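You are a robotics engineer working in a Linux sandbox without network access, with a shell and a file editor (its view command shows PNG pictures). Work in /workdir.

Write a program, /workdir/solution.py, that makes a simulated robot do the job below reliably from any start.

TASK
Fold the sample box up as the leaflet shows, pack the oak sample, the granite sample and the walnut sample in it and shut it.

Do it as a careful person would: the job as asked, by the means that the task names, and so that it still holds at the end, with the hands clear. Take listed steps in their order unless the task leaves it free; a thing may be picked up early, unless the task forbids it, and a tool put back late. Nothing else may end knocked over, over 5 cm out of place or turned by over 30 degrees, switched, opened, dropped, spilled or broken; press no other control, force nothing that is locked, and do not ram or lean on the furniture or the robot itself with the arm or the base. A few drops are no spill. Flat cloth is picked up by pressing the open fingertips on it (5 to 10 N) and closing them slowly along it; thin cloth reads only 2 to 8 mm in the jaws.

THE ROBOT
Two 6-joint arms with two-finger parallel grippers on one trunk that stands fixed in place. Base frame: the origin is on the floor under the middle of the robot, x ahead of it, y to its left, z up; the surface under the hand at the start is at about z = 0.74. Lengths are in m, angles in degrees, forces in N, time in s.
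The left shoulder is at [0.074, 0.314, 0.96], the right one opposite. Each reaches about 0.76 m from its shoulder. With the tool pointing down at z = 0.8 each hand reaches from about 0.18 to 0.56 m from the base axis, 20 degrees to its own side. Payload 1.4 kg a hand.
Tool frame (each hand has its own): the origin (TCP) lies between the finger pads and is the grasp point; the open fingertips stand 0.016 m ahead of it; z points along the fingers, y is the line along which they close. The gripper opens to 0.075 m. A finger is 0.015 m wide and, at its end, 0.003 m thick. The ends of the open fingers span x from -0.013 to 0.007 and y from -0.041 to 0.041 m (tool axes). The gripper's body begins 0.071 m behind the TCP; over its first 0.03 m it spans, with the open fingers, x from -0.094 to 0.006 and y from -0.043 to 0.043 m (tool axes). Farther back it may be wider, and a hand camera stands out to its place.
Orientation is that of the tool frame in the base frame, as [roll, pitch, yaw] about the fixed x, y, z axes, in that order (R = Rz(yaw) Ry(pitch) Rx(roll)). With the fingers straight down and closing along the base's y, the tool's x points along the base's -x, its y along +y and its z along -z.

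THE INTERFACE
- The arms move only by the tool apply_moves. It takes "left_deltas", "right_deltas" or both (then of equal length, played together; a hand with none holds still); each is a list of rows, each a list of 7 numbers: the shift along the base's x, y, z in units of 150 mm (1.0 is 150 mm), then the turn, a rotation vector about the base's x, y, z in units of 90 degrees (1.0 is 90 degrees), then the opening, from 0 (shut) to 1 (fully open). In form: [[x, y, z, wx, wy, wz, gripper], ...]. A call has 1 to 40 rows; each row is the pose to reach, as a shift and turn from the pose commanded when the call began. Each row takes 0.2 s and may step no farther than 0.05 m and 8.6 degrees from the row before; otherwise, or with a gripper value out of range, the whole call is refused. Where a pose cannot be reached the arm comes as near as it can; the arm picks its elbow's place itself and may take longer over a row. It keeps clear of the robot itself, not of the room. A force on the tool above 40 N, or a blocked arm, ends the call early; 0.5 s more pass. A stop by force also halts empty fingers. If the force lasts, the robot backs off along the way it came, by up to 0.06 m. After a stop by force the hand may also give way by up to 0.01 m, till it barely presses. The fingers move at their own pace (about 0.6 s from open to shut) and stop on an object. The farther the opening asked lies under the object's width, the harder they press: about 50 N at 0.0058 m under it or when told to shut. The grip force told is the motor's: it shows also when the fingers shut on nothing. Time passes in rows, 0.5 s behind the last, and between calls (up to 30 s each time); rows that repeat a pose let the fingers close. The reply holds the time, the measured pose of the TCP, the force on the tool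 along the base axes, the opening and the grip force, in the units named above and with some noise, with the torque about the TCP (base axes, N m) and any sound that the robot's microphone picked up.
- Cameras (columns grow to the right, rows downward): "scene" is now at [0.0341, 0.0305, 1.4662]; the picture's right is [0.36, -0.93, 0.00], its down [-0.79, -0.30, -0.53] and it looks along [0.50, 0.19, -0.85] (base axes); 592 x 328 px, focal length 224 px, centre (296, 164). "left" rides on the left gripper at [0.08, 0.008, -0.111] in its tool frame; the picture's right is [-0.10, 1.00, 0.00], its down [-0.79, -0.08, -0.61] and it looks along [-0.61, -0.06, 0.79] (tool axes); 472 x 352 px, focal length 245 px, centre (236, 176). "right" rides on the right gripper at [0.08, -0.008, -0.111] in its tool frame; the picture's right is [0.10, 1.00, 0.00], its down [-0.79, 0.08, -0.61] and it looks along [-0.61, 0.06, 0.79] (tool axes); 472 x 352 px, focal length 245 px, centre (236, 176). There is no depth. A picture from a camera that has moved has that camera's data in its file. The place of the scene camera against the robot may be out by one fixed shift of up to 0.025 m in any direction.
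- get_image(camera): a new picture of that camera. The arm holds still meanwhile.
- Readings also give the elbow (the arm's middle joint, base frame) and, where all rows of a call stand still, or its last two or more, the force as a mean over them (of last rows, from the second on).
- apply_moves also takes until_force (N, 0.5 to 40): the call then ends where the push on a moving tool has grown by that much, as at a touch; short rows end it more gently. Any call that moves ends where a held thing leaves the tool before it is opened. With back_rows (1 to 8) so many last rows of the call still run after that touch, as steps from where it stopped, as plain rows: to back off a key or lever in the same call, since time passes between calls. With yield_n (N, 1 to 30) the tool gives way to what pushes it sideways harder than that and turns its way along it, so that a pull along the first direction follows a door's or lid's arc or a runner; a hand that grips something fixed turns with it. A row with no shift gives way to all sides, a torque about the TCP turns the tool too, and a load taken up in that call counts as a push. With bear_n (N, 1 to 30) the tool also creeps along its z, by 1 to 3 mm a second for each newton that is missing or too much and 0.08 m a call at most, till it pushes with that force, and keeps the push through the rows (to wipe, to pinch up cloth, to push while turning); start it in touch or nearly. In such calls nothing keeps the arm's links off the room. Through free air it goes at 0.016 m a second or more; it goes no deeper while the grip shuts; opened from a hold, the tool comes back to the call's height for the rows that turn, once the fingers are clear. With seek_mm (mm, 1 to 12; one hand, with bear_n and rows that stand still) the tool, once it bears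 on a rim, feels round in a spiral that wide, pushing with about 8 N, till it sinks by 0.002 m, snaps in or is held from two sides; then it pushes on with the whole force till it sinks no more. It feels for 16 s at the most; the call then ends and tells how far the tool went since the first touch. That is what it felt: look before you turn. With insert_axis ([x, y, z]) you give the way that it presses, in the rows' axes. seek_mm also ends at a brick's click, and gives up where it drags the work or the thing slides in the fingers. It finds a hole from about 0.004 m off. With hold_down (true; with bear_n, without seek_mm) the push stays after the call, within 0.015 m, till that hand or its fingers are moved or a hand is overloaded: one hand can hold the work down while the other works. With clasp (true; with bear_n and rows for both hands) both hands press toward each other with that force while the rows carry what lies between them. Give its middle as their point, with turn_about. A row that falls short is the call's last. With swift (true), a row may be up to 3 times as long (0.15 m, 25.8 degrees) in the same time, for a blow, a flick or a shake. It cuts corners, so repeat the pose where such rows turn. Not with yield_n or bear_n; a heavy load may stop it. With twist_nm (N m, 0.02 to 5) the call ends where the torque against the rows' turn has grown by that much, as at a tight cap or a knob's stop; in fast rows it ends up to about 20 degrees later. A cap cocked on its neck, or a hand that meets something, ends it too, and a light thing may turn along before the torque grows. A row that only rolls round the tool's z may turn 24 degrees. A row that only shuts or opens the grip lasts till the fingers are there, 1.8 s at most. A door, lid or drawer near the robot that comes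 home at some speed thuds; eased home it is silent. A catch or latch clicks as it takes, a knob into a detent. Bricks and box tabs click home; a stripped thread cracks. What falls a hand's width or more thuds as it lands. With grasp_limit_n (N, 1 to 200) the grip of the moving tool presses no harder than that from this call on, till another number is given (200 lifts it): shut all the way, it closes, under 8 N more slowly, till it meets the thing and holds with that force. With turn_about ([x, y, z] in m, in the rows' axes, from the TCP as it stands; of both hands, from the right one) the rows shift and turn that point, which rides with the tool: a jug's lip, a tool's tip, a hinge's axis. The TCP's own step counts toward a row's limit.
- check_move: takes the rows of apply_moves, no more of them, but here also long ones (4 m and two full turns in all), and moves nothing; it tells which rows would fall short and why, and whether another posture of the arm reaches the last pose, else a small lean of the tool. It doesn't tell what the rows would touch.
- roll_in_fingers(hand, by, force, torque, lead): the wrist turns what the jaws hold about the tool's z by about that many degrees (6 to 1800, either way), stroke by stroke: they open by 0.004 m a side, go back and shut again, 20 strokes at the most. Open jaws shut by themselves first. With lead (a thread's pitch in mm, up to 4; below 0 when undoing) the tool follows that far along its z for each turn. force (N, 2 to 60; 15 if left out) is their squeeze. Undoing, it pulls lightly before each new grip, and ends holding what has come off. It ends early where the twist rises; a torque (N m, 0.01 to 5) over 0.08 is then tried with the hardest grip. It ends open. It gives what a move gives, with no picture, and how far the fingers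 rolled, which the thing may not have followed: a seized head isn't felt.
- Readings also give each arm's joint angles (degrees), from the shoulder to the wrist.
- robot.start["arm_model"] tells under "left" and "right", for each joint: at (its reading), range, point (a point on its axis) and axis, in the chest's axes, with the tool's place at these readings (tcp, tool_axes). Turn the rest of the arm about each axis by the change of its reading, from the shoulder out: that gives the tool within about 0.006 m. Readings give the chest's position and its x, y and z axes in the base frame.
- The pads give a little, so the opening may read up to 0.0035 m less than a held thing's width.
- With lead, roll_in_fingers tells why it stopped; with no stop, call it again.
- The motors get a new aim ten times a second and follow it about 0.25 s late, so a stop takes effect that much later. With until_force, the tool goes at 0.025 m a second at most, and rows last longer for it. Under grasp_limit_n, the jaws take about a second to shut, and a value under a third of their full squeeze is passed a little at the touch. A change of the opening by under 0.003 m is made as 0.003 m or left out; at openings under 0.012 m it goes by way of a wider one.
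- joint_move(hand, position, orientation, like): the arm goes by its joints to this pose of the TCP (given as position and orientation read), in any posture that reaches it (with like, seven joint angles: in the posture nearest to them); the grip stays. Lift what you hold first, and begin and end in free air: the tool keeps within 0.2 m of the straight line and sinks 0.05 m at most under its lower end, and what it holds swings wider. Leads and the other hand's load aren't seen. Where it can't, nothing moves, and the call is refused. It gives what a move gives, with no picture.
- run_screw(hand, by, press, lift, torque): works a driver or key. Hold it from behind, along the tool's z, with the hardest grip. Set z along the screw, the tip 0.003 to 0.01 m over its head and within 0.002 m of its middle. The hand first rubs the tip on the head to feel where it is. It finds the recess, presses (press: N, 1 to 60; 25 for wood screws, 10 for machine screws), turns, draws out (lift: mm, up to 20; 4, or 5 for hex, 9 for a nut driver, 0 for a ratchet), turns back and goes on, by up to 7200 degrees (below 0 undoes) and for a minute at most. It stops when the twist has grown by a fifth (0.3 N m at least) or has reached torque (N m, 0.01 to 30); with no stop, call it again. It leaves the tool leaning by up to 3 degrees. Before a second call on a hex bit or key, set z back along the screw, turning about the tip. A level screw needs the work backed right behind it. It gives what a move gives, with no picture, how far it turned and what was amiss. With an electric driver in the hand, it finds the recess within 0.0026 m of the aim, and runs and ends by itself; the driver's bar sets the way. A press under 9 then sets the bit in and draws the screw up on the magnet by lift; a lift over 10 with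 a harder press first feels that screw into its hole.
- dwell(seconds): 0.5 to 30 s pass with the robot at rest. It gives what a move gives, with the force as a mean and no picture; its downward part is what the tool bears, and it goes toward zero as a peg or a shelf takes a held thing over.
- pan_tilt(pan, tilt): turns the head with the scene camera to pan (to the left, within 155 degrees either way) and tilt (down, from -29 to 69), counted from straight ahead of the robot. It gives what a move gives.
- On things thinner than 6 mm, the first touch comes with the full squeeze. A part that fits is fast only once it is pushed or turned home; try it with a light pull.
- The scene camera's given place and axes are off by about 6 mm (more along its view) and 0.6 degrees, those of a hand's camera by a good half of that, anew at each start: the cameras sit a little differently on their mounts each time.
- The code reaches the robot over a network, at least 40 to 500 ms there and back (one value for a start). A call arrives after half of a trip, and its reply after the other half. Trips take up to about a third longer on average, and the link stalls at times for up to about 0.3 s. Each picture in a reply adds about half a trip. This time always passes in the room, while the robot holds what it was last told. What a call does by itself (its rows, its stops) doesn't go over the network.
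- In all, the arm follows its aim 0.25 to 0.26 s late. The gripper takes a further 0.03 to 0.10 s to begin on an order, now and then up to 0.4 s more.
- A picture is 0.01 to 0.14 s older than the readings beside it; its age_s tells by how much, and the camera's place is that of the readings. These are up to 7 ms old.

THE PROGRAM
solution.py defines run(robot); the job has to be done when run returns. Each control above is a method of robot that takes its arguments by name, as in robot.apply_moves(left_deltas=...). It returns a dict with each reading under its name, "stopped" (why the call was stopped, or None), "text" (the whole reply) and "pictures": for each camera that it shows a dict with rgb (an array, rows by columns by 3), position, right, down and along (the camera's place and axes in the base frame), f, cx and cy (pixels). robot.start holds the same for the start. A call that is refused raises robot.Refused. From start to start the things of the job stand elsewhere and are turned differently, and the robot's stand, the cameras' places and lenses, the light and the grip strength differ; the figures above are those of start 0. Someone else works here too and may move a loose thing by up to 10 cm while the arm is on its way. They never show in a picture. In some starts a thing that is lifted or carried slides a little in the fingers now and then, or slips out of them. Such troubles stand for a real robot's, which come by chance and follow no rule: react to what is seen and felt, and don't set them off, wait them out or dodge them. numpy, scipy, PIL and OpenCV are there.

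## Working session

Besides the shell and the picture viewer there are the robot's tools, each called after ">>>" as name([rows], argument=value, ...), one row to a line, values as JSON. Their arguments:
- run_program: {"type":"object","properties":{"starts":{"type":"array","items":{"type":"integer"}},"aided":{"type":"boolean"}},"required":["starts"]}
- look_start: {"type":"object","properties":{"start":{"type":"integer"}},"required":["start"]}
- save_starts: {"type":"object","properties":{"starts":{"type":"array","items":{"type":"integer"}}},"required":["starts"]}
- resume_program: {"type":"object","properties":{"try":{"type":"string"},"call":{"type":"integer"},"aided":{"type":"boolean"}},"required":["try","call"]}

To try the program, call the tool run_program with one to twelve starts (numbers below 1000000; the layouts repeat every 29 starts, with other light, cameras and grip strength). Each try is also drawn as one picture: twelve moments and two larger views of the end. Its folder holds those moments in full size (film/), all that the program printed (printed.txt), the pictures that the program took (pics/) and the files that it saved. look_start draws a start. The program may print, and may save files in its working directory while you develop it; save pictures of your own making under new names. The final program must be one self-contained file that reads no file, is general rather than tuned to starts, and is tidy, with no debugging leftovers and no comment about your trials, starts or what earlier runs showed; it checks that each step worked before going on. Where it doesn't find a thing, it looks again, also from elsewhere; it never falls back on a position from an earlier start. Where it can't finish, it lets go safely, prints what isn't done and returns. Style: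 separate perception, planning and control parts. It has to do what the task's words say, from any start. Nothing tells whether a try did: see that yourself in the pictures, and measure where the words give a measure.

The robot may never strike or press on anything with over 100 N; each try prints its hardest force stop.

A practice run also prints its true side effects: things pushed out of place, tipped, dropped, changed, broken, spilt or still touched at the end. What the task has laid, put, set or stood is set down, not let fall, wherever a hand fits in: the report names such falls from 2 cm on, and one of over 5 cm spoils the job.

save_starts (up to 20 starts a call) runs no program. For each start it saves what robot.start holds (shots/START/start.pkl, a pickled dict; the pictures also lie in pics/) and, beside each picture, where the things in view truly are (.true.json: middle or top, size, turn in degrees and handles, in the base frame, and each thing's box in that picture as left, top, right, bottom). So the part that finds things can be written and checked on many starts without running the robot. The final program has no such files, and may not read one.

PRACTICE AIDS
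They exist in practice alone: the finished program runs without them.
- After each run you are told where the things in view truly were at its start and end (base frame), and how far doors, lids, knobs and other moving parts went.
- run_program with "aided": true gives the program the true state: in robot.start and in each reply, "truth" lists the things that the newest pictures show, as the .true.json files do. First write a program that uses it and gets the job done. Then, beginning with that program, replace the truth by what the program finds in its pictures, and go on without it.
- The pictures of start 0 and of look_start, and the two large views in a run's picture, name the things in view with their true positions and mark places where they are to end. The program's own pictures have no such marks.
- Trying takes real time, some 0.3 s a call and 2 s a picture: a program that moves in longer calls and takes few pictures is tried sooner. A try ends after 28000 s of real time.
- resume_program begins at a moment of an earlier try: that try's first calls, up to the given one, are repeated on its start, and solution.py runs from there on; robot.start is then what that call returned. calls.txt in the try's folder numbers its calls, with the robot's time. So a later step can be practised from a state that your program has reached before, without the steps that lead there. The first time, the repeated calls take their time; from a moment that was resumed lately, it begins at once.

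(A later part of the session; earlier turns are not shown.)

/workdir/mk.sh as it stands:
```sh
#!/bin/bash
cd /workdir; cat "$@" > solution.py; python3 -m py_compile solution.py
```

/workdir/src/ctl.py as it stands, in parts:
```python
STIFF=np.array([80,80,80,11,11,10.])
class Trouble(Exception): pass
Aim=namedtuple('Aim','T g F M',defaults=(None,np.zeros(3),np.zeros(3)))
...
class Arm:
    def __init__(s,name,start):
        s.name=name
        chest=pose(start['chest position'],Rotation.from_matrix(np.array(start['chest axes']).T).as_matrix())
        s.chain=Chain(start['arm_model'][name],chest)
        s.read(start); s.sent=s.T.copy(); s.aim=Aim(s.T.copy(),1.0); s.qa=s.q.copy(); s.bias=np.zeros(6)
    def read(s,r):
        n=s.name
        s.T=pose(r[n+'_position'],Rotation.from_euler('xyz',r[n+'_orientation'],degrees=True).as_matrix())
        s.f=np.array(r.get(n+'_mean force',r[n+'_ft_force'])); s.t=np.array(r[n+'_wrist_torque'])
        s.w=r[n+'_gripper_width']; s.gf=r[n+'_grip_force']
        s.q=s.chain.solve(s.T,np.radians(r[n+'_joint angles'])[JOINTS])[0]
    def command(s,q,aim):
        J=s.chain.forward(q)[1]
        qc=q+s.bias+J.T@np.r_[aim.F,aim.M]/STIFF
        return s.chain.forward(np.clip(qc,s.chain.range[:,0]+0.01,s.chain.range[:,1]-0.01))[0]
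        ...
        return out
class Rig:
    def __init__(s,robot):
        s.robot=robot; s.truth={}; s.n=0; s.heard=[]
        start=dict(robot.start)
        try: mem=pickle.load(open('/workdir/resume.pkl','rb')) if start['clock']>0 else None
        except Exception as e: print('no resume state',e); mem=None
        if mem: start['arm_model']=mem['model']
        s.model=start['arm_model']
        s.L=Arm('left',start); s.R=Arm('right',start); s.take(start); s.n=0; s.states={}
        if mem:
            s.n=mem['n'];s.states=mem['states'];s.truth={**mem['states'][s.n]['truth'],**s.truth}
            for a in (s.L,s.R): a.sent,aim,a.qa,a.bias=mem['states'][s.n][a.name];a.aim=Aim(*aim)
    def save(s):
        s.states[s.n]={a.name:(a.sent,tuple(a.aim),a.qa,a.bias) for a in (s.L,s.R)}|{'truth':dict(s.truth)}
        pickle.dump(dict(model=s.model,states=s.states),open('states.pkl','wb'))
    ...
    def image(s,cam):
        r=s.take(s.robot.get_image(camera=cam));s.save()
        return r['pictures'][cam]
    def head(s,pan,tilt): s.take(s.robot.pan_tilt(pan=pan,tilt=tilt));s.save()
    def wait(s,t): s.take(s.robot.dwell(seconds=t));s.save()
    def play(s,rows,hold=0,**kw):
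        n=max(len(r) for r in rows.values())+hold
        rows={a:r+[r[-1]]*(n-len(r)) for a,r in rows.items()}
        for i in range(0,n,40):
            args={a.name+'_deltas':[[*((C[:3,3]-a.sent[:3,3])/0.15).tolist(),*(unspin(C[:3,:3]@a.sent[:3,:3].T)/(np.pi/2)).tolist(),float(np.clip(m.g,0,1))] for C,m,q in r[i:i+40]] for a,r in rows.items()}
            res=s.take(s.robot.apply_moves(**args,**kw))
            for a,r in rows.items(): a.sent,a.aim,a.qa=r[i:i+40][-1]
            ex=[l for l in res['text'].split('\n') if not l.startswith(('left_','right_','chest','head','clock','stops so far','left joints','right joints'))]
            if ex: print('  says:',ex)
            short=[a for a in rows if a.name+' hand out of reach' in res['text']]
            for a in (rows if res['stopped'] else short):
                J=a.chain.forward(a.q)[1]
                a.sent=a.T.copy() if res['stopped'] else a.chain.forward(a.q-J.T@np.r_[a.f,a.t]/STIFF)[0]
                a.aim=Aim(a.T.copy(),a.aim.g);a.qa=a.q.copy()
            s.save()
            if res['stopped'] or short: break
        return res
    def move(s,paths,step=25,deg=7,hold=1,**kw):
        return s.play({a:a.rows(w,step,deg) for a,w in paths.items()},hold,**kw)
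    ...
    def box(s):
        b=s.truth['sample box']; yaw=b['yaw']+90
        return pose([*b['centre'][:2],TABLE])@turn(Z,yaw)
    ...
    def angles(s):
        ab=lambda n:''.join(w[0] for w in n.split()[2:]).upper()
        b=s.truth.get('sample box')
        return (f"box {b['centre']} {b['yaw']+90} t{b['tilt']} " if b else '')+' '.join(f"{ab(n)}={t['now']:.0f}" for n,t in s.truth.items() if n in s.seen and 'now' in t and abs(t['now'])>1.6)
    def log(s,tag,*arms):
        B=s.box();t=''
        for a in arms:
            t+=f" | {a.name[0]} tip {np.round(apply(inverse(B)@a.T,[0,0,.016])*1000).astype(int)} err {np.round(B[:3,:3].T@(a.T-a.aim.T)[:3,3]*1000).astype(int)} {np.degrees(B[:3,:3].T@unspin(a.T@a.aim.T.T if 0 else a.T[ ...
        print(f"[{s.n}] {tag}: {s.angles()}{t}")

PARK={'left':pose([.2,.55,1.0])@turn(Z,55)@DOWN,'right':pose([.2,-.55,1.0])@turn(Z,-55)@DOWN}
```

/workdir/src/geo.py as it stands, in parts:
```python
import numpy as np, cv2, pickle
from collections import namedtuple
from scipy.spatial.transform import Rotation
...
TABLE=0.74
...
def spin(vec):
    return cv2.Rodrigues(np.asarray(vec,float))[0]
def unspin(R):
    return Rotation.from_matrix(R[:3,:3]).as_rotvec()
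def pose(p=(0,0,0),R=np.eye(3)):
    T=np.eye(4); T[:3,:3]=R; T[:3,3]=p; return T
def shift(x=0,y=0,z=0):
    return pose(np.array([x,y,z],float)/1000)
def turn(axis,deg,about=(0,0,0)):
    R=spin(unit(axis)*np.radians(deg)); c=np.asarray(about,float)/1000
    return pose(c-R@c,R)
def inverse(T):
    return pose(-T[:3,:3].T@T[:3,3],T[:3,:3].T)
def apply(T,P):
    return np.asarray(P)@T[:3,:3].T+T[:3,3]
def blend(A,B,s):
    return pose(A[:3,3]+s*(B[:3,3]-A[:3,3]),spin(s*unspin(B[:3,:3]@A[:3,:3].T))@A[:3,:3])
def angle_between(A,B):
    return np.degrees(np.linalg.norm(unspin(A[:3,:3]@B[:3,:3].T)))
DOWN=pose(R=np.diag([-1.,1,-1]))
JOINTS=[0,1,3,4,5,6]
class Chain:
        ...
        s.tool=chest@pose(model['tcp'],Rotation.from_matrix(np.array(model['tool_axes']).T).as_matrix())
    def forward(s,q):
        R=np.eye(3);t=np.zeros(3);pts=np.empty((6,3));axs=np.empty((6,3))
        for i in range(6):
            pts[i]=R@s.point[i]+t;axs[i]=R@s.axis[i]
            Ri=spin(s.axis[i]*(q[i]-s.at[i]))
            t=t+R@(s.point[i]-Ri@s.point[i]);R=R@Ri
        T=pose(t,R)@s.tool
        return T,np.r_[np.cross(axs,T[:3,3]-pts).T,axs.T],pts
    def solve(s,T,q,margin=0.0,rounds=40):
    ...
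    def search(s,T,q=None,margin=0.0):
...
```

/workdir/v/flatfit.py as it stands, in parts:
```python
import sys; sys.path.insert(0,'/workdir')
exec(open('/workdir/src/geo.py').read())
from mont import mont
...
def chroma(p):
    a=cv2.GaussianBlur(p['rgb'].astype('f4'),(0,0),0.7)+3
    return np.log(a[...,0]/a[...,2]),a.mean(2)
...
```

View /workdir/v/a.png

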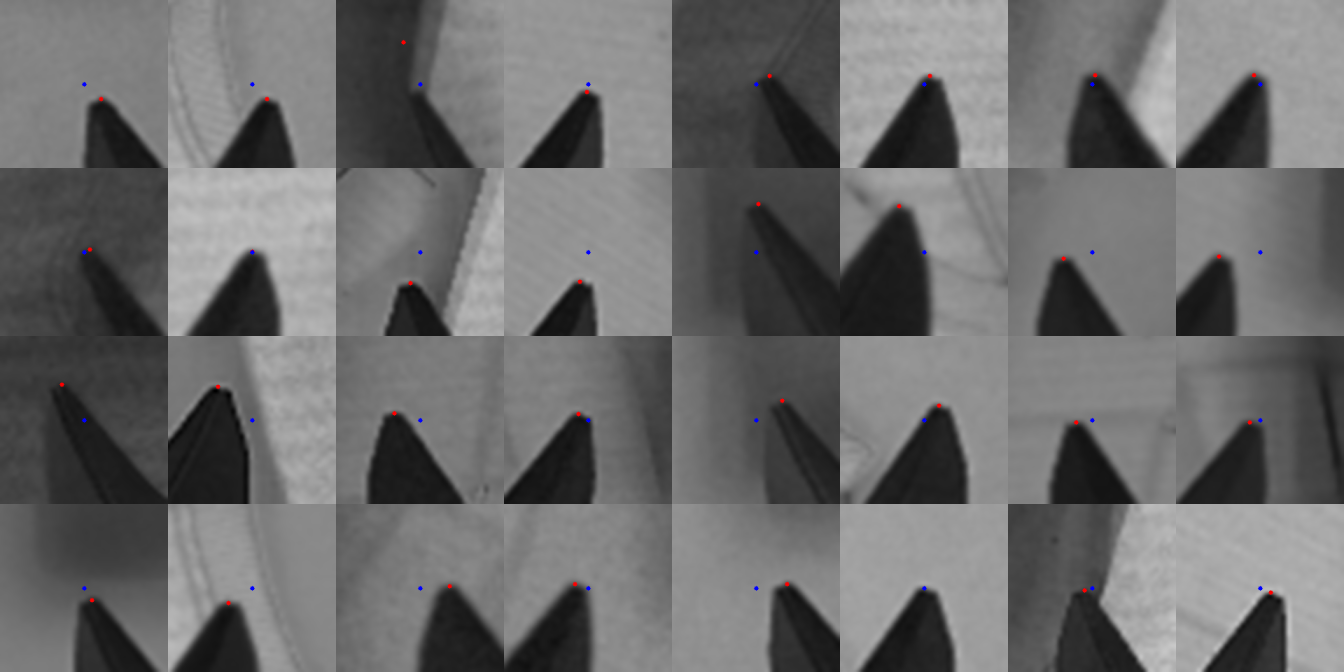

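```bash
cd /workdir && python3 - <<'E'
s=open('src/geo.py').read()
s=s.replace("import numpy as np, cv2, pickle\n","import numpy as np, cv2, pickle, copy\nfrom scipy.ndimage import map_coordinates\nfrom scipy.optimize import least_squares\n")
s=s.replace("DOWN=pose(","def nudge(x):\n    return pose(np.asarray(x[:3])/1000,spin(np.radians(x[3:])))\ndef offset(T):\n    return np.r_[T[:3,3]*1000,np.degrees(unspin(T))]\nDOWN=pose(")
s=s.replace("    def forward(s,q):","""    def corrected(s,x):
        c=copy.copy(s);B=pose(s.point[0])@nudge(x[6:12])@pose(-s.point[0])
        c.at=s.at-np.radians(x[:6]);c.point=apply(B,s.point);c.axis=s.axis@B[:3,:3].T;c.tool=B@s.tool
        return c
    def forward(s,q):""")
open('src/geo.py','w').write(s)
s=open('src/ctl.py').read()
s=s.replace("""        s.chain=Chain(start['arm_model'][name],chest)
        s.read(start); s.sent=s.T.copy(); s.aim=Aim(s.T.copy(),1.0); s.qa=s.q.copy(); s.bias=np.zeros(6)
""","""        s.chain=s.nominal=Chain(start['arm_model'][name],chest); s.fix=np.zeros(18)
        s.read(start); s.sent=s.T.copy(); s.aim=Aim(s.T.copy(),1.0); s.qa=s.q.copy(); s.bias=np.zeros(6); s.way=np.zeros(6); s.lag=LAG.copy()
    def correct(s,x):
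        s.fix=x;s.chain=s.nominal.corrected(x);s.aim=s.aim._replace(T=s.chain.forward(s.qa)[0]);s.T=s.chain.forward(s.q)[0]
""")
s=s.replace("        s.T=pose(r[n+'_position']","        s.told=pose(r[n+'_position']")
s=s.replace("        s.q=s.chain.solve(s.T,np.radians(r[n+'_joint angles'])[JOINTS])[0]\n","        s.q=s.nominal.solve(s.told,np.radians(r[n+'_joint angles'])[JOINTS])[0]; s.T=s.chain.forward(s.q)[0]\n")
i=s.index("    def command(");j=s.index("class Rig:")
s=s[:i]+'''    def command(s,q,way,aim):
        J=s.chain.forward(q)[1]
        qc=q+s.bias+way*s.lag+J.T@np.r_[aim.F,aim.M]/STIFF
        return s.nominal.forward(np.clip(qc,s.chain.range[:,0]+0.005,s.chain.range[:,1]-0.005))[0]
    def extend(s,out,m,q):
        last,_,q0,way=out[-1] if out else (s.sent,None,s.qa,s.way)
        way=np.clip(way+3*(q-q0)/LAG,-1,1);C=s.command(q,way,m)
        n=int(max(1,np.ceil(np.linalg.norm(C[:3,3]-last[:3,3])/0.048),np.ceil(angle_between(C,last)/8.4)))
        out+=[(blend(last,C,k/n),m,q,way) for k in range(1,n+1)]
    def rows(s,aims,step,deg):
        out=[];a0,q=s.aim,s.qa
        for a in aims:
            if a.g is None: a=a._replace(g=a0.g)
            n=int(max(1,np.ceil(np.linalg.norm(a.T[:3,3]-a0.T[:3,3])*1000/step-1e-6),np.ceil(angle_between(a.T,a0.T)/deg-1e-6),np.ceil(np.linalg.norm(np.subtract(a.F,a0.F))/6)))
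            for k in np.arange(1,n+1)/n:
                m=Aim(blend(a0.T,a.T,k),*[np.asarray(x)+k*(np.asarray(y)-x) for x,y in zip(a0[1:],a[1:])])
                q,err=s.chain.solve(m.T,q,0.02)
                if err>0.003: raise Trouble(f'{s.name} cannot reach {m.T[:3,3]} {m.T[:3,2]} q={np.degrees(q).round()} err {err:.3f}')
                s.extend(out,m,q)
            a0=a
        return out
    def swing(s,aim):
        if aim.g is None: aim=aim._replace(g=s.aim.g)
        q1,err=s.chain.search(aim.T,s.qa,0.02)
        if err>0.003: raise Trouble(f'{s.name} cannot reach {aim.T[:3,3]} {aim.T[:3,2]} q={np.degrees(q1).round()} err {err:.3f}')
        n=int(max(1,np.abs(q1-s.qa).max()/0.1,np.linalg.norm(aim.T[:3,3]-s.aim.T[:3,3])/0.04));out=[]
        for k in np.arange(1,n+1)/n:
            q=s.qa+k*(q1-s.qa);s.extend(out,Aim(s.chain.forward(q)[0],aim.g),q)
        return out
'''+s[j:]
s=s.replace("class Trouble","LAG=np.radians([.3,.7,.5,.4,.55,.45])\nclass Trouble")
s=s.replace("""            for a in (s.L,s.R): a.sent,aim,a.qa,a.bias=mem['states'][s.n][a.name];a.aim=Aim(*aim)
""","""            for a in (s.L,s.R): a.sent,aim,a.qa,a.bias,a.way,a.lag,fix=mem['states'][s.n][a.name];a.correct(fix);a.aim=Aim(*aim)
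            s.note=mem['states'][s.n]['note']
""")
s=s.replace("s.heard=[]","s.heard=[]; s.note={}; s.film=[]")
s=s.replace("(a.sent,tuple(a.aim),a.qa,a.bias) for a in (s.L,s.R)}|{'truth':dict(s.truth)}","(a.sent,tuple(a.aim),a.qa,a.bias,a.way,a.lag,a.fix) for a in (s.L,s.R)}|{'truth':dict(s.truth),'note':dict(s.note)}")
s=s.replace("for C,m,q in r[i:i+40]]","for C,m,_,_ in r[i:i+40]]").replace("a.sent,a.aim,a.qa=r[i:i+40][-1]","a.sent,a.aim,a.qa,a.way=r[i:i+40][-1]")
s=s.replace("a.sent=a.T.copy() if res['stopped'] else a.chain.forward(a.q-J.T@np.r_[a.f,a.t]/STIFF)[0]","a.sent=a.told.copy() if res['stopped'] else a.nominal.forward(a.q-J.T@np.r_[a.f,a.t]/STIFF)[0]")
s=s.replace("""        return r['pictures'][cam]
""","""        p=r['pictures'][cam];a={'left':s.L,'right':s.R}.get(cam)
        pic=Picture(p)
        if a: pic.q=a.q.copy();pic.mount=inverse(a.told)@pic.T;pic.T=a.T@pic.mount@nudge(a.fix[12:])
        else: pic.T=pose(s.note.get('scene',np.zeros(6))[:3]/1000)@pic.T@nudge(np.r_[0,0,0,s.note.get('scene',np.zeros(6))[3:]])
        s.film.append(dict(n=s.n,cam=cam,raw=p,T=pic.T,truth=r.get('truth'),hands=[(a.T,a.w,a.chain.forward(a.q)[2]) for a in (s.L,s.R)]));pickle.dump(s.film,open('film.pkl','wb'))
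        return pic
""")
open('src/ctl.py','w').write(s)
E
cat > src/see0.py <<'E'
HALF=[(-180.3,0),(-180.3,36),(-182.7,39),(-182.7,68),(-180.3,70),(-180.3,96),(-133,98.5),(-133,103),(-133,139.5),(-114,148.7),(-73,148.7),(-73,150.5),(73,150.5),(73,148),(111,148),(130,138.5),(130,103),(132,100),(137,111),(149,123),(161,130.5),(173,137.3),(246,137.3),(263,97),(269.5,91),(310,79.5),(310,0)]
class Picture:
    def __init__(s,p):
        s.rgb=p['rgb'];s.f=p['f'];s.c=np.array([p['cx'],p['cy']])-.5
        s.T=pose(p['position'],Rotation.from_matrix(np.c_[p['right'],p['down'],p['along']]).as_matrix())
        a=cv2.GaussianBlur(s.rgb.astype('f4'),(0,0),0.7)+3
        s.chroma=np.log(a[...,0]/a[...,2]);s.light=a.mean(2)
    def pixels(s,Q): return Q[:,:2]/Q[:,2:]*s.f+s.c
def flat_outline(step=4):
    poly=np.array(HALF+[(u,-v) for u,v in HALF[::-1]][1:]);P=[];D=[]
    for a,b in zip(poly,poly[1:]):
        L=np.linalg.norm(b-a);n=int(L//step)
        P+=[a+(b-a)*(k+.5)/n for k in range(n)];D+=[(b-a)/L]*n
    return np.c_[P,np.zeros(len(P))]/1000,np.c_[D,np.zeros(len(P))]
def fit_flat(p,M,ranges=(25,15,8,5,3,2,2)):
    P,D=flat_outline();H,W=p.chroma.shape;N=np.cross(Z,D)
    for rg in ranges:
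        P[:,2]=np.where(((P-inverse(M)[:3,3])*N).sum(1)>0,0.003,0.001)
        Q=apply(M,P);x=p.pixels(Q);t=p.pixels(apply(M,P+D*1e-3))-x;t/=np.linalg.norm(t,axis=1)[:,None];n=np.c_[t[:,1],-t[:,0]]
        n*=np.sign(((p.pixels(apply(M,P+N*1e-3))-x)*n).sum(1))[:,None]
        ok=(Q[:,2]>.03)&(x[:,0]>4)&(x[:,0]<W-5)&(x[:,1]>4)&(x[:,1]<H-5)
        s=np.arange(-rg-3,rg+3.01,.5);G=x[:,None]+s[None,:,None]*n[:,None]
        c,l=[map_coordinates(a,[G[...,1],G[...,0]],order=1,mode='nearest') for a in (p.chroma,p.light)]
        g=c[:,:-6]-c[:,6:];g[np.minimum(l[:,:-6],l[:,6:])<0.55*np.maximum(l[:,:-6],l[:,6:])]=0
        k=np.clip(g.argmax(1),1,g.shape[1]-2);i=np.arange(len(k));a,b,cc=g[i,k-1],g[i,k],g[i,k+1]
        d=s[3:-3][k]+.5*np.clip(.5*(a-cc)/np.minimum(a-2*b+cc,-1e-6),-1,1)
        ok&=(b>0.15)&(a>0)&(cc>0)
        Q,nn,dd=Q[ok],n[ok],d[ok]
        gq=np.c_[nn*p.f/Q[:,2:],-(nn*Q[:,:2]).sum(1)*p.f/Q[:,2]**2]
        J=np.c_[gq/1000,np.radians(np.cross(Q,gq))];dx=np.zeros(6)
        for it in range(6):
            r=dd-J@dx;w=1/(1+(r/max(.4,rg/6))**2);A=J.T@(w[:,None]*J)
            dx=np.linalg.solve(A+np.diag([.01]*3+[.3]*3)*(rg/3)**2,J.T@(w*dd))
        M=nudge(dx)@M
    return M,np.linalg.inv(A+1e-4*np.eye(6)),int((np.abs(r)<.7).sum())
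TIPS=np.array([[5.4,39.2,16],[5.4,-39.2,16]])/1000
def find_tips(pics):
    p=pics[0];a=np.percentile([q.light for q in pics],70,axis=0).astype('f4');out=[];r=20;z=6
    for x in p.pixels(apply(inverse(p.mount),TIPS)):
        im=cv2.warpAffine(a,np.array([[1/z,0,x[0]-r],[0,1/z,x[1]-r]]),(2*r*z,2*r*z),flags=cv2.WARP_INVERSE_MAP|cv2.INTER_CUBIC)
        m=(im<(np.median(im[:6*z])+np.percentile(im[-5*z:],15))/2).astype('u1');lab=cv2.connectedComponents(m)[1]
        yy,xx=np.nonzero(lab==np.bincount(lab[-1][lab[-1]>0]).argmax())
        out.append(np.array([xx[yy<=yy.min()+2*z].mean(),yy.min()])/z+x-r)
    return np.array(out)
SPREAD=np.r_[[2.5]*6,[6]*3,[.6]*3,[3.5]*3,[.4]*3]
def calibrate(arm,pics,B):
    seen=[(p,*fit_flat(p,inverse(p.T)@B)) for p in pics]
    seen=[(p,M,np.linalg.cholesky(np.linalg.inv(C*.5+np.diag([.7]*3+[.15]*3)**2)).T) for p,M,C,n in seen if n>80]
    tips=find_tips(pics);p0=pics[0]
    def res(x):
        c=arm.nominal.corrected(x);K=nudge(x[12:])
        r=[W@offset(inverse(c.forward(p.q)[0]@p.mount@K)@B@inverse(M)) for p,M,W in seen]
        return np.r_[np.ravel(r),(p0.pixels(apply(inverse(p0.mount@K),TIPS))-tips).ravel()/.4,x/SPREAD]
    o=least_squares(res,arm.fix,loss='soft_l1',f_scale=2)
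    print(arm.name,len(seen),'views',o.x.round(1),'rms',np.sqrt((o.fun[:-22].reshape(-1,6)**2).mean(0)).round(1),o.fun[-22:-18].round(1))
    arm.correct(o.x)
E
cat > exp/c2.py <<'E'
def hand(B,u,v,h,yaw=0,lean=0,pit=0): return B@shift(u,v,h)@turn(Z,yaw)@turn(X,lean)@turn(Y,-pit)@DOWN
VIEWS={'right':[(-60,0,130,0,0,0),(-30,-130,100,0,55,25),(-20,110,110,0,-55,25),(0,-60,140,85,0,0),(0,40,140,-85,0,0),(60,-30,130,30,10,30),(-60,-50,100,-40,-10,10),(20,0,150,10,25,-5)],
 'left':[(-40,130,140,-60,0,25),(-60,100,110,-90,0,30),(-100,80,120,-20,-30,15),(0,140,130,-100,20,35),(-100,60,100,0,-35,10),(40,130,110,-50,0,45),(-60,180,180,-60,0,5)]}
def calib(g,B):
    for a in (g.R,g.L):
        pics=[];E=[];S=[]
        for w in VIEWS[a.name]:
            try: g.swing({a:Aim(hand(B,*w),1)})
            except Trouble as e: print('skip',w);continue
            E.append(a.q-a.qa);S.append(a.way);pics.append(g.image(a.name))
        g.swing({a:Aim(PARK[a.name])})
        E=np.degrees(E);S=np.array(S)
        f=np.array([np.linalg.lstsq(np.c_[np.ones(len(E)),S[:,j]],E[:,j],rcond=None)[0] for j in range(6)]).T
        print('bias',f[0].round(2),'extra lag',-f[1].round(2),'sd',(E-f[0]-f[1]*S).std(0).round(2))
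        calibrate(a,pics,B)
def run(robot):
    g=Rig(robot);L,R=g.L,g.R
    g.head(-25,55)
    g.swing({R:Aim(PARK['right']),L:Aim(PARK['left'])})
    g.image('scene');calib(g,g.box())
E
./mk.sh src/geo.py src/ctl.py src/see0.py exp/c2.py
```

```text
(no output)
```

>>> run_program(starts=[4,15,26,27], aided=true)

```text
start 4: the program ran to its end; ended at 81 s after 33 calls; force stops 0; side effects: none; picture: runs/026_start4/film.png
truly, at the start (base frame, m): sample box middle [0.455, -0.202, 0.741], turned -80.0 degrees; oak sample middle [0.58, 0.24, 0.758], turned -178.0 degrees; sample box inside top [0.456, -0.201, 0.743], turned -80.0 degrees; granite sample middle [0.583, 0.134, 0.758], turned -178.0 degrees; walnut sample middle [0.587, 0.028, 0.758], turned -178.0 degrees; sample box front wall middle [0.355, -0.219, 0.741], turned to -0.0 degrees (shut 90.0, open 0.0); sample box wall top middle [0.327, -0.223, 0.741], turned to -0.0 degrees (shut 90.0, open 0.0); sample box inner wall middle [0.301, -0.228, 0.741], turned to -0.0 degrees (shut 90.0, open 0.0); orange work t-shirt middle [0.387, 0.173, 0.751], its own corners (two of the hem, then the upper outer ends) [[0.342, 0.33, 0.749], [0.434, 0.33, 0.75], [0.487, 0.228, 0.75], [0.286, 0.228, 0.75]], the middle of its top edge [0.387, 0.356, 0.742], 28% lying open; sample box right front ear middle [0.375, -0.343, 0.741], turned to -0.0 degrees (shut 90.0, open 0.0); sample box right side middle [0.476, -0.326, 0.741], turned to 0.0 degrees (shut 90.0, open 0.0); sample box left front ear middle [0.332, -0.095, 0.741], turned to -0.0 degrees (shut 90.0, open 0.0); sample box left side middle [0.433, -0.077, 0.741], turned to 0.0 degrees (shut 90.0, open 0.0); sample box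 back wall middle [0.555, -0.184, 0.741], turned to -0.0 degrees (shut 90.0, open 0.0); sample box right back ear middle [0.575, -0.309, 0.741], turned to 0.0 degrees (shut 90.0, open 0.0); sample box left back ear middle [0.533, -0.06, 0.741], turned to 0.0 degrees (shut 90.0, open 0.0)
truly, at the end (base frame, m): sample box middle [0.455, -0.202, 0.741], turned -80.0 degrees; oak sample middle [0.58, 0.24, 0.758], turned -178.0 degrees; sample box inside top [0.456, -0.201, 0.743], turned -80.0 degrees; granite sample middle [0.583, 0.134, 0.758], turned -178.0 degrees; walnut sample middle [0.587, 0.028, 0.758], turned -178.0 degrees; sample box right front ear middle [0.375, -0.343, 0.741], turned to -0.0 degrees (shut 90.0, open 0.0); sample box inner wall middle [0.301, -0.228, 0.741], turned to -0.0 degrees (shut 90.0, open 0.0); sample box wall top middle [0.327, -0.223, 0.741], turned to -0.0 degrees (shut 90.0, open 0.0); sample box right side middle [0.476, -0.326, 0.741], turned to 0.0 degrees (shut 90.0, open 0.0); sample box front wall middle [0.355, -0.219, 0.741], turned to -0.0 degrees (shut 90.0, open 0.0)
truly, parts that move: sample box front wall turns from 90 (shut) to 0 (open) degrees: -0 at the start, -0 to -0 on the way, -0 at the end; sample box wall top turns from 90 (shut) to 0 (open) degrees: -0 at the start, -0 to -0 on the way, -0 at the end; sample box inner wall turns from 90 (shut) to 0 (open) degrees: -0 at the start, -0 to -0 on the way, -0 at the end; sample box right front ear turns from 90 (shut) to 0 (open) degrees: -0 at the start, -0 to -0 on the way, -0 at the end; sample box right side turns from 90 (shut) to 0 (open) degrees: 0 at the start, 0 to 0 on the way, 0 at the end; sample box left front ear turns from 90 (shut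) to 0 (open) degrees: -0 at the start, -0 to -0 on the way, -0 at the end; sample box left side turns from 90 (shut) to 0 (open) degrees: 0 at the start, 0 to 0 on the way, 0 at the end; sample box back wall turns from 90 (shut) to 0 (open) degrees: -0 at the start, -0 to -0 on the way, -0 at the end
skip (20, 0, 150, 10, 25, -5)
bias [ 0.06  0.16 -0.25  0.11 -0.07 -0.03] extra lag [-0.08 -0.02 -0.2   0.03 -0.02 -0.12] sd [0.15 0.2  0.18 0.19 0.31 0.13]
right 7 views [ 0.3  0.2  0.9  0.3 -0.   0.1  6.6 -2.4  2.5 -0.2 -0.5  0.   1.1  2.2 -6.3  0.1  0.5  0.1] rms [0.8 0.8 0.6 0.6 1.3 0.7] [ 0.2 -0.3  0.   0.4]
bias [-0.02  0.14  0.02 -0.18 -0.1   0.01] extra lag [-0.08  0.14 -0.08  0.12 -0.19 -0.03] sd [0.07 0.19 0.27 0.3  0.13 0.14]
left 7 views [ 0.   0.2  0.3  3.   0.4  1.9 11.8  0.6 -2.6  0.1 -0.3 -0.   3.   5.7  0.3 -0.3  0.1  0.1] rms [1.3 0.6 0.8 0.8 0.9 0.6] [-0.9  0.9  0.6 -0.3]

start 15: the program ran to its end; ended at 81 s after 33 calls; force stops 0; side effects: none; picture: runs/026_start15/film.png
truly, at the start (base frame, m): sample box middle [0.41, -0.218, 0.741], turned -98.0 degrees; oak sample middle [0.559, 0.187, 0.758], turned -172.0 degrees; sample box inside top [0.411, -0.219, 0.743], turned -98.0 degrees; granite sample middle [0.574, 0.081, 0.758], turned -172.0 degrees; walnut sample middle [0.588, -0.024, 0.758], turned -172.0 degrees; sample box wall top middle [0.281, -0.202, 0.741], turned to -0.0 degrees (shut 90.0, open 0.0); sample box front wall middle [0.309, -0.205, 0.741], turned to -0.0 degrees (shut 90.0, open 0.0); sample box left front ear middle [0.324, -0.08, 0.741], turned to -0.0 degrees (shut 90.0, open 0.0); sample box inner wall middle [0.254, -0.198, 0.741], turned to -0.0 degrees (shut 90.0, open 0.0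); sample box left side middle [0.426, -0.093, 0.741], turned to 0.0 degrees (shut 90.0, open 0.0); sample box right front ear middle [0.291, -0.33, 0.741], turned to -0.0 degrees (shut 90.0, open 0.0); sample box right side middle [0.393, -0.343, 0.741], turned to 0.0 degrees (shut 90.0, open 0.0); sample box back wall middle [0.51, -0.232, 0.741], turned to -0.0 degrees (shut 90.0, open 0.0); sample box left back ear middle [0.526, -0.107, 0.741], turned to 0.0 degrees (shut 90.0, open 0.0); orange work t-shirt middle [0.337, 0.123, 0.751], its own corners (two of the hem, then the upper outer ends) [[0.292, 0.28, 0.749], [0.384, 0.28, 0.75], [0.437, 0.178, 0.75], [0.236, 0.178, 0.75]], the middle of its top edge [0.337, 0.306, 0.742], 28% lying open; sample box right back ear middle [0.493, -0.356, 0.741], turned to 0.0 degrees (shut 90.0, open 0.0)
truly, at the end (base frame, m): sample box middle [0.41, -0.218, 0.741], turned -98.0 degrees; oak sample middle [0.559, 0.187, 0.758], turned -172.0 degrees; sample box inside top [0.411, -0.219, 0.743], turned -98.0 degrees; granite sample middle [0.574, 0.081, 0.758], turned -172.0 degrees; walnut sample middle [0.588, -0.024, 0.758], turned -172.0 degrees; sample box right front ear middle [0.291, -0.33, 0.741], turned to -0.0 degrees (shut 90.0, open 0.0); sample box right side middle [0.393, -0.343, 0.741], turned to 0.0 degrees (shut 90.0, open 0.0); sample box right back ear middle [0.493, -0.356, 0.741], turned to 0.0 degrees (shut 90.0, open 0.0); sample box inner wall middle [0.254, -0.198, 0.741], turned to -0.0 degrees (shut 90.0, open 0.0); sample box wall top middle [0.281, -0.202, 0.741], turned to -0.0 degrees (shut 90.0, open 0.0); sample box front wall middle [0.309, -0.205, 0.741], turned to -0.0 degrees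 (shut 90.0, open 0.0)
truly, parts that move: sample box wall top turns from 90 (shut) to 0 (open) degrees: -0 at the start, -0 to -0 on the way, -0 at the end; sample box front wall turns from 90 (shut) to 0 (open) degrees: -0 at the start, -0 to -0 on the way, -0 at the end; sample box left front ear turns from 90 (shut) to 0 (open) degrees: -0 at the start, -0 to -0 on the way, -0 at the end; sample box inner wall turns from 90 (shut) to 0 (open) degrees: -0 at the start, -0 to -0 on the way, -0 at the end; sample box left side turns from 90 (shut) to 0 (open) degrees: 0 at the start, 0 to 0 on the way, 0 at the end; sample box right front ear turns from 90 (shut) to 0 (open) degrees: -0 at the start, -0 to -0 on the way, -0 at the end; sample box right side turns from 90 (shut) to 0 (open) degrees: 0 at the start, 0 to 0 on the way, 0 at the end; sample box back wall turns from 90 (shut) to 0 (open) degrees: -0 at the start, -0 to -0 on the way, -0 at the end
skip (-20, 110, 110, 0, -55, 25)
bias [ 0.06  0.02  0.19 -0.07  0.01 -0.08] extra lag [-0.1  -0.    0.03  0.02 -0.05 -0.13] sd [0.08 0.23 0.32 0.32 0.15 0.2 ]
right 7 views [ 0.2 -0.2  0.9 -0.2  1.8  3.1  4.2  2.   1.2  0.2 -0.3  0.   1.  -3.2  2.7 -0.1 -0.1 -0.2] rms [0.8 0.7 0.9 0.8 1.1 1. ] [-0.8 -0.   0.6  0.2]
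bias [ 0.02 -0.15  0.45 -0.36  0.05 -0.07] extra lag [-0.07  0.16  0.22  0.34 -0.09 -0.03] sd [0.07 0.23 0.44 0.3  0.14 0.05]
left 7 views [-0.  -0.4  1.   0.4 -1.6 -0.8  8.2  2.7 -3.   0.1 -0.6  0.  -4.7 -1.3  1.3 -0.2 -0.1  0.2] rms [1.5 0.6 0.9 0.7 0.7 0.8] [-0.6  0.4  0.6 -0. ]

start 26: the program ran to its end; ended at 72 s after 33 calls; force stops 0; side effects: none; picture: runs/026_start26/film.png
truly, at the start (base frame, m): sample box middle [0.397, -0.27, 0.741], turned -92.0 degrees; oak sample middle [0.571, 0.187, 0.758], turned -170.0 degrees; sample box inside top [0.399, -0.27, 0.743], turned -92.0 degrees; granite sample middle [0.589, 0.082, 0.758], turned -170.0 degrees; walnut sample middle [0.606, -0.023, 0.758], turned -170.0 degrees; sample box left front ear middle [0.3, -0.14, 0.741], turned to -0.0 degrees (shut 90.0, open 0.0); sample box wall top middle [0.268, -0.265, 0.741], turned to -0.0 degrees (shut 90.0, open 0.0); sample box front wall middle [0.296, -0.266, 0.741], turned to -0.0 degrees (shut 90.0, open 0.0); sample box inner wall middle [0.241, -0.264, 0.741], turned to -0.0 degrees (shut 90.0, open 0.0); sample box left side middle [0.402, -0.144, 0.741], turned to 0.0 degrees (shut 90.0, open 0.0); sample box right front ear middle [0.29, -0.392, 0.741], turned to -0.0 degrees (shut 90.0, open 0.0); sample box left back ear middle [0.503, -0.148, 0.741], turned to 0.0 degrees (shut 90.0, open 0.0); sample box back wall middle [0.498, -0.274, 0.741], turned to -0.0 degrees (shut 90.0, open 0.0); sample box right side middle [0.392, -0.396, 0.741], turned to 0.0 degrees (shut 90.0, open 0.0); sample box leaflet middle [0.704, 0.46, 0.875], turned -90.0 degrees; orange work t-shirt middle [0.337, 0.123, 0.751],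 its own corners (two of the hem, then the upper outer ends) [[0.292, 0.28, 0.749], [0.384, 0.28, 0.75], [0.437, 0.178, 0.75], [0.236, 0.178, 0.75]], the middle of its top edge [0.337, 0.306, 0.742], 28% lying open
truly, at the end (base frame, m): sample box middle [0.397, -0.27, 0.741], turned -92.0 degrees; oak sample middle [0.571, 0.187, 0.758], turned -170.0 degrees; sample box inside top [0.399, -0.27, 0.743], turned -92.0 degrees; granite sample middle [0.589, 0.082, 0.758], turned -170.0 degrees; walnut sample middle [0.606, -0.023, 0.758], turned -170.0 degrees; sample box right front ear middle [0.29, -0.392, 0.741], turned to -0.0 degrees (shut 90.0, open 0.0); sample box right side middle [0.392, -0.396, 0.741], turned to 0.0 degrees (shut 90.0, open 0.0); sample box inner wall middle [0.241, -0.264, 0.741], turned to -0.0 degrees (shut 90.0, open 0.0); sample box wall top middle [0.268, -0.265, 0.741], turned to -0.0 degrees (shut 90.0, open 0.0); sample box front wall middle [0.296, -0.266, 0.741], turned to -0.0 degrees (shut 90.0, open 0.0); sample box right back ear middle [0.493, -0.399, 0.741], turned to 0.0 degrees (shut 90.0, open 0.0)
truly, parts that move: sample box left front ear turns from 90 (shut) to 0 (open) degrees: -0 at the start, -0 to -0 on the way, -0 at the end; sample box wall top turns from 90 (shut) to 0 (open) degrees: -0 at the start, -0 to -0 on the way, -0 at the end; sample box front wall turns from 90 (shut) to 0 (open) degrees: -0 at the start, -0 to -0 on the way, -0 at the end; sample box inner wall turns from 90 (shut) to 0 (open) degrees: -0 at the start, -0 to -0 on the way, -0 at the end; sample box left side turns from 90 (shut) to 0 (open) degrees: 0 at the start, 0 to 0 on the way, 0 at the end; sample box right front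 ear turns from 90 (shut) to 0 (open) degrees: -0 at the start, -0 to -0 on the way, -0 at the end; sample box left back ear turns from 90 (shut) to 0 (open) degrees: 0 at the start, 0 to 0 on the way, 0 at the end; sample box back wall turns from 90 (shut) to 0 (open) degrees: -0 at the start, -0 to -0 on the way, -0 at the end
bias [ 0.04 -0.09  0.1  -0.09 -0.02 -0.01] extra lag [-0.07 -0.15  0.02  0.05 -0.13 -0.09] sd [0.16 0.24 0.25 0.21 0.2  0.26]
right 8 views [-0.1  0.2  1.2 -2.4 -1.3  2.2 -3.1 -4.4  6.5 -0.1 -0.3 -0.   1.3  2.3  2.2  0.  -0.1  0.1] rms [0.8 0.6 0.7 0.7 1.5 0.7] [-0.4 -0.1  0.8  0.2]
skip (-60, 180, 180, -60, 0, 5)
bias [ 0.    0.12  0.26 -0.04 -0.02 -0.06] extra lag [-0.04  0.19  0.08 -0.04 -0.18 -0.01] sd [0.03 0.19 0.32 0.3  0.11 0.16]
left 6 views [ 1.2  0.2  0.9  0.2  4.  -0.5  3.3 -5.  -0.  -0.1 -0.6 -0.1 -1.  -0.8 -5.  -0.1 -0.3 -0.2] rms [1.4 0.6 1.1 0.5 1.  0.9] [-0.6  0.2  0.4 -0.1]

start 27: the program ran to its end; ended at 70 s after 31 calls; force stops 0; side effects: none; picture: runs/026_start27/film.png
truly, at the start (base frame, m): sample box middle [0.412, -0.265, 0.741], turned -101.0 degrees; oak sample middle [0.589, 0.229, 0.758], turned -180.0 degrees; sample box inside top [0.414, -0.265, 0.743], turned -101.0 degrees; granite sample middle [0.59, 0.123, 0.758], turned -180.0 degrees; walnut sample middle [0.591, 0.017, 0.758], turned -180.0 degrees; sample box left front ear middle [0.334, -0.122, 0.741], turned to -0.0 degrees (shut 90.0, open 0.0); sample box front wall middle [0.313, -0.247, 0.741], turned to -0.0 degrees (shut 90.0, open 0.0); sample box wall top middle [0.285, -0.242, 0.741], turned to -0.0 degrees (shut 90.0, open 0.0); sample box left side middle [0.435, -0.141, 0.741], turned to 0.0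 degrees (shut 90.0, open 0.0); sample box inner wall middle [0.258, -0.237, 0.741], turned to -0.0 degrees (shut 90.0, open 0.0); sample box left back ear middle [0.534, -0.16, 0.741], turned to 0.0 degrees (shut 90.0, open 0.0); sample box back wall middle [0.512, -0.284, 0.741], turned to -0.0 degrees (shut 90.0, open 0.0); sample box right front ear middle [0.289, -0.37, 0.741], turned to -0.0 degrees (shut 90.0, open 0.0); sample box right side middle [0.389, -0.389, 0.741], turned to 0.0 degrees (shut 90.0, open 0.0); orange work t-shirt middle [0.337, 0.173, 0.751], its own corners (two of the hem, then the upper outer ends) [[0.292, 0.33, 0.749], [0.384, 0.33, 0.75], [0.437, 0.228, 0.75], [0.236, 0.228, 0.75]], the middle of its top edge [0.337, 0.356, 0.742], 28% lying open; sample box right back ear middle [0.488, -0.407, 0.741], turned to 0.0 degrees (shut 90.0, open 0.0)
truly, at the end (base frame, m): sample box middle [0.412, -0.265, 0.741], turned -101.0 degrees; oak sample middle [0.589, 0.229, 0.758], turned -180.0 degrees; sample box inside top [0.414, -0.265, 0.743], turned -101.0 degrees; granite sample middle [0.59, 0.123, 0.758], turned -180.0 degrees; walnut sample middle [0.591, 0.017, 0.758], turned -180.0 degrees; sample box right front ear middle [0.289, -0.37, 0.741], turned to -0.0 degrees (shut 90.0, open 0.0); sample box right side middle [0.389, -0.389, 0.741], turned to 0.0 degrees (shut 90.0, open 0.0); sample box inner wall middle [0.258, -0.237, 0.741], turned to -0.0 degrees (shut 90.0, open 0.0); sample box wall top middle [0.285, -0.242, 0.741], turned to -0.0 degrees (shut 90.0, open 0.0); sample box front wall middle [0.313, -0.247, 0.741], turned to -0.0 degrees (shut 90.0, open 0.0); sample box right back ear middle [0.488, -0.407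, 0.741], turned to 0.0 degrees (shut 90.0, open 0.0)
truly, parts that move: sample box left front ear turns from 90 (shut) to 0 (open) degrees: -0 at the start, -0 to -0 on the way, -0 at the end; sample box front wall turns from 90 (shut) to 0 (open) degrees: -0 at the start, -0 to -0 on the way, -0 at the end; sample box wall top turns from 90 (shut) to 0 (open) degrees: -0 at the start, -0 to -0 on the way, -0 at the end; sample box left side turns from 90 (shut) to 0 (open) degrees: 0 at the start, 0 to 0 on the way, 0 at the end; sample box inner wall turns from 90 (shut) to 0 (open) degrees: -0 at the start, -0 to -0 on the way, -0 at the end; sample box left back ear turns from 90 (shut) to 0 (open) degrees: 0 at the start, 0 to 0 on the way, 0 at the end; sample box back wall turns from 90 (shut) to 0 (open) degrees: -0 at the start, -0 to -0 on the way, -0 at the end; sample box right front ear turns from 90 (shut) to 0 (open) degrees: -0 at the start, -0 to -0 on the way, -0 at the end
skip (-20, 110, 110, 0, -55, 25)
bias [-0.02  0.12 -0.06  0.13  0.08 -0.06] extra lag [-0.1  -0.15 -0.08  0.06 -0.15 -0.13] sd [0.11 0.1  0.18 0.18 0.18 0.22]
right 7 views [-0.1 -0.2  0.8 -1.8  1.2 -0.1 -3.7  3.3  2.3  0.2 -0.4 -0.  -3.   0.6 -4.9 -0.2 -0.1 -0.1] rms [0.7 0.5 0.9 0.7 0.8 1.3] [-0.4 -0.   0.1  0.1]
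skip (-60, 180, 180, -60, 0, 5)
bias [-0.05  0.07  0.22 -0.03 -0.05 -0.13] extra lag [-0.03  0.25  0.09 -0.03 -0.27 -0.08] sd [0.05 0.23 0.43 0.28 0.14 0.11]
left 6 views [ 1.  -0.3  0.2  0.   1.3  1.3  3.9  2.6 -3.1  0.1 -0.4 -0.1 -2.   3.8  6.5  0.1 -0.4 -0.2] rms [1.4 1.2 1.  0.7 1.2 0.3] [-0.8  0.4  0.9  0. ]
```

```bash
cd /workdir && cat > src/box.py <<'E'
Panel=namedtuple('Panel','parent about axis outline')
def panels():
    def both(half): return half+[(u,-v) for u,v in half[::-1]]
    P={'floor':Panel(None,None,None,both([(-76.5,101.5),(76.5,101.5)])),
       'front':Panel('floor',(-76.5,0,1.5),Y,both([(-125.6,101),(-76.5,101)])),
       'top':Panel('front',(-125.6,0,1.5),Y,both([(-132.4,98.5),(-125.6,98.5)])),
       'inner':Panel('top',(-132.4,0,1.5),Y,both([(-180.3,96),(-132.4,98.5)])),
       'back':Panel('floor',(76.5,0,1.5),-Y,both([(76.5,100.5),(125.4,100.5)])),
       'lid':Panel('back',(125.4,0,1.5),-Y,both([(125.4,97),(269.5,97)])),
       'tuck':Panel('lid',(269.5,0,1.5),-Y,both([(269.5,91),(310,79.5)]))}
    for s in (1,-1):
        m=lambda pts:[(u,v*s) for u,v in pts][::s]
        P['side',s]=Panel('floor',(0,101.5*s,1.5),X*s,m([(-73.2,150.5),(73.2,150.5),(73.2,101.5),(-73.2,101.5)]))
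        P['front ear',s]=Panel(('side',s),(-73.2,0,1.5),Y,m([(-133,103),(-133,139.5),(-114,148.7),(-73.2,148.7),(-73.2,103)]))
        P['back ear',s]=Panel(('side',s),(73.2,0,1.5),-Y,m([(73.2,148),(111,148),(130,138.5),(130,103),(73.2,103)]))
        P['wing',s]=Panel('lid',(0,97*s,1.5),X*s,m([(131,97),(137,111),(149,123),(173,137.3),(246,137.3),(263,97)]))
    return P
PANELS=panels()
def frame(B,angles,name):
    p=PANELS[name]
    return B if p.parent is None else frame(B,angles,p.parent)@turn(p.axis,angles.get(name,0),p.about)
TRUE={'front':'front wall','top':'wall top','inner':'inner wall','back':'back wall','lid':'lid','tuck':'lid flap',**{(k,s):f"{'left' if s>0 else 'right'} {n}" for s in (1,-1) for k,n in (('side','side'),('front ear','front ear'),('back ear','back ear'),('wing','lid wing'))}}
def state(g,cam='scene'):
    g.image(cam)
    return g.box(),{k:g.truth['sample box '+n]['now'] for k,n in TRUE.items() if 'sample box '+n in g.truth}
E
cat > exp/s1.py <<'E'
def att(yaw=0,lean=0,pit=0): return turn(Z,yaw)@turn(X,lean)@turn(Y,-pit)@DOWN
def hand(B,u,v,h,yaw=0,lean=0,pit=0): return B@shift(u,v,h)@att(yaw,lean,pit)
def aim(T,gap=0,finger=0,F=(0,0,0),M=(0,0,0),grip=None):
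    """fingertip at T; finger=+1/-1: that finger's inner face"""
    C=T@shift(0,-finger*gap/2,-16);F=np.array(F,float)
    return Aim(C,gap/75 if grip is None else grip,F,np.array(M,float)+np.cross(T[:3,3]-C[:3,3],F))
def up(T,h): return shift(0,0,h)@T
def rise(a,h,g=None): return Aim(up(a.aim.T,h),g)
VIEWS={'right':[(-60,0,130,0,0,0),(-30,-130,100,0,55,25),(-20,110,110,0,-50,30),(0,-60,140,85,0,0),(0,40,140,-85,0,0),(60,-30,130,30,10,30),(-60,-50,100,-40,-10,10),(20,0,150,10,25,5)],
 'left':[(-40,130,140,-60,0,25),(-60,100,110,-90,0,30),(-100,80,120,-20,-30,15),(0,140,130,-100,20,35),(-100,60,100,0,-35,10),(40,130,110,-50,0,45),(-60,180,180,-60,0,15),(20,130,110,30,-45,0),(-60,100,100,-140,35,0)]}
def calib(g,a,B):
    pics=[]
    for w in VIEWS[a.name]:
        try: g.swing({a:Aim(hand(B,*w),1)})
        except Trouble as e: print('skip',w);continue
        pics.append(g.image(a.name))
    g.swing({a:Aim(PARK[a.name])})
    calibrate(a,pics,B)
def park(g,*arms): g.swing({a:Aim(PARK[a.name]) for a in arms})
def drag(g,B,goal,u=0):
    R=g.R;T0=hand(B,u,0,3);T1=hand(goal,u,0,3);F=(0,0,-12)
    g.swing({R:aim(up(T0,70),75)})
    g.move({R:[aim(up(T0,8),75),aim(T0,75),aim(T0,75,F=F)]},step=15)
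    g.move({R:[aim(T1,75,F=F)]},step=12,deg=4)
    g.log('dragged',R)
    g.move({R:[aim(T1,75),aim(up(T1,80),75)]})
def leaning(arm,p,lean,flip=1):
    az=np.degrees(np.arctan2(*(p-arm.chain.point[0])[1::-1]))
    return pose(p)@turn(Z,az)@turn(Y,-lean)@turn(Z,90*flip)@DOWN
def hold(g,arm,T,force=15):
    g.swing({arm:aim(up(T,80),0)})
    g.move({arm:[aim(up(T,8),0),aim(T,0),aim(T,0,F=(0,0,-force))]},step=15)
def let_go(g,arm,h=90):
    g.move({arm:[Aim(arm.aim.T),rise(arm,h)]});park(g,arm)
def crease_left(g,B,top=60):
    L,R=g.L,g.R
    hold(g,L,leaning(L,apply(B,[0,.122,.004]),35),18);g.log('hold',L)
    T=lambda v,h=0: hand(B,0,v,h,0,14,10)
    g.swing({R:aim(T(-175,70),75,-1)})
    v=B[:3,1]
    g.move({R:[aim(T(-165,8),75,-1),aim(T(-165),75,-1,F=(0,0,-3)),aim(T(-151),75,-1,F=(0,0,-3)),aim(T(-151),75,-1,F=7*v-2*Z)]},step=12);g.log('push',R)
    def P(a,push,depth):
        H=B@turn(X,-a,(0,101.5,1.5))
        return aim(H@shift(0,-151+depth,-depth*2)@att(0,14+a*.6,10+a*.25),75,-1,F=push*H[:3,1]+1.5*H[:3,2])
    g.move({R:[P(a,7-a/15,a/12) for a in range(3,top+1,3)]},step=15);state(g);g.log('up',R,L)
    g.move({R:[P(a,1,5) for a in range(top,9,-10)]+[aim(B@shift(0,-190,50)@att(0,20,12),75,-1)]},step=20)
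    B,A=state(g);g.log('back',R,L)
def side_grip(B,s,a,r,pit=20,hand_angle=None):
    T=frame(B,{('side',s):a},('side',s))@shift(-10,s*(101.5+r),1.5)
    return pose(T[:3,3],B[:3,:3])@att(0,-s*(90-(a if hand_angle is None else hand_angle)),pit)
def turn_side(g,B,s,a0,top,r):
    R=g.R;ax=B[:3,0]*s
    def P(a,k=1,**kw): return aim(side_grip(B,s,a,r),**{**dict(gap=0,F=(0,0,-6*k),M=ax*k*min(.35,.1+(a-a0)/100)),**kw})
    g.move({R:[P(a) for a in np.linspace(a0,top,20)]},hold=3);state(g);g.log('turned',R)
    rest=.65*(top-25)+5
    g.move({R:[P(a,k) for a,k in zip(np.linspace(top,rest,8),np.linspace(1,0,8))]+[P(rest,0,gap=25)]},hold=2)
    g.move({R:[rise(R,80)]});state(g);g.log('free',R)
def run(robot):
    g=Rig(robot);L,R=g.L,g.R
    g.head(-25,55);park(g,L,R)
    B,A=state(g);calib(g,R,B)
    drag(g,B,pose([.385,-.31,TABLE]));park(g,R)
    B,A=state(g);g.log('there');calib(g,L,B)
    crease_left(g,B)
E
sed -i 's/^def run(robot):/def run1(robot):/' exp/s1.py; echo 'run=run1' > exp/r.py
cat > mk.sh <<'E'
#!/bin/bash
cd /workdir; cat src/geo.py src/ctl.py src/see0.py src/box.py "$@" > solution.py; python3 -m py_compile solution.py
E
cat > rs.sh <<'E'
#!/bin/bash
# rs.sh runfolder n : prepare the state for resuming
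cd /workdir; python3 - <<P
import pickle
m=pickle.load(open('runs/$1/states.pkl','rb'));m['n']=$2;assert $2 in m['states'];pickle.dump(m,open('resume.pkl','wb'))
P
E
chmod +x rs.sh; ./mk.sh exp/s1.py exp/r.py; head -5 runs/026_start4/calls.txt; ls runs/026_start4
```

```text
1 1.6 s pan_tilt
2 5.8 s apply_moves
3 6.1 s get_image
4 9.7 s apply_moves
5 10.0 s get_image
calls.txt
film
film.pkl
film.png
pics
printed.txt
solution.py
states.pkl
```

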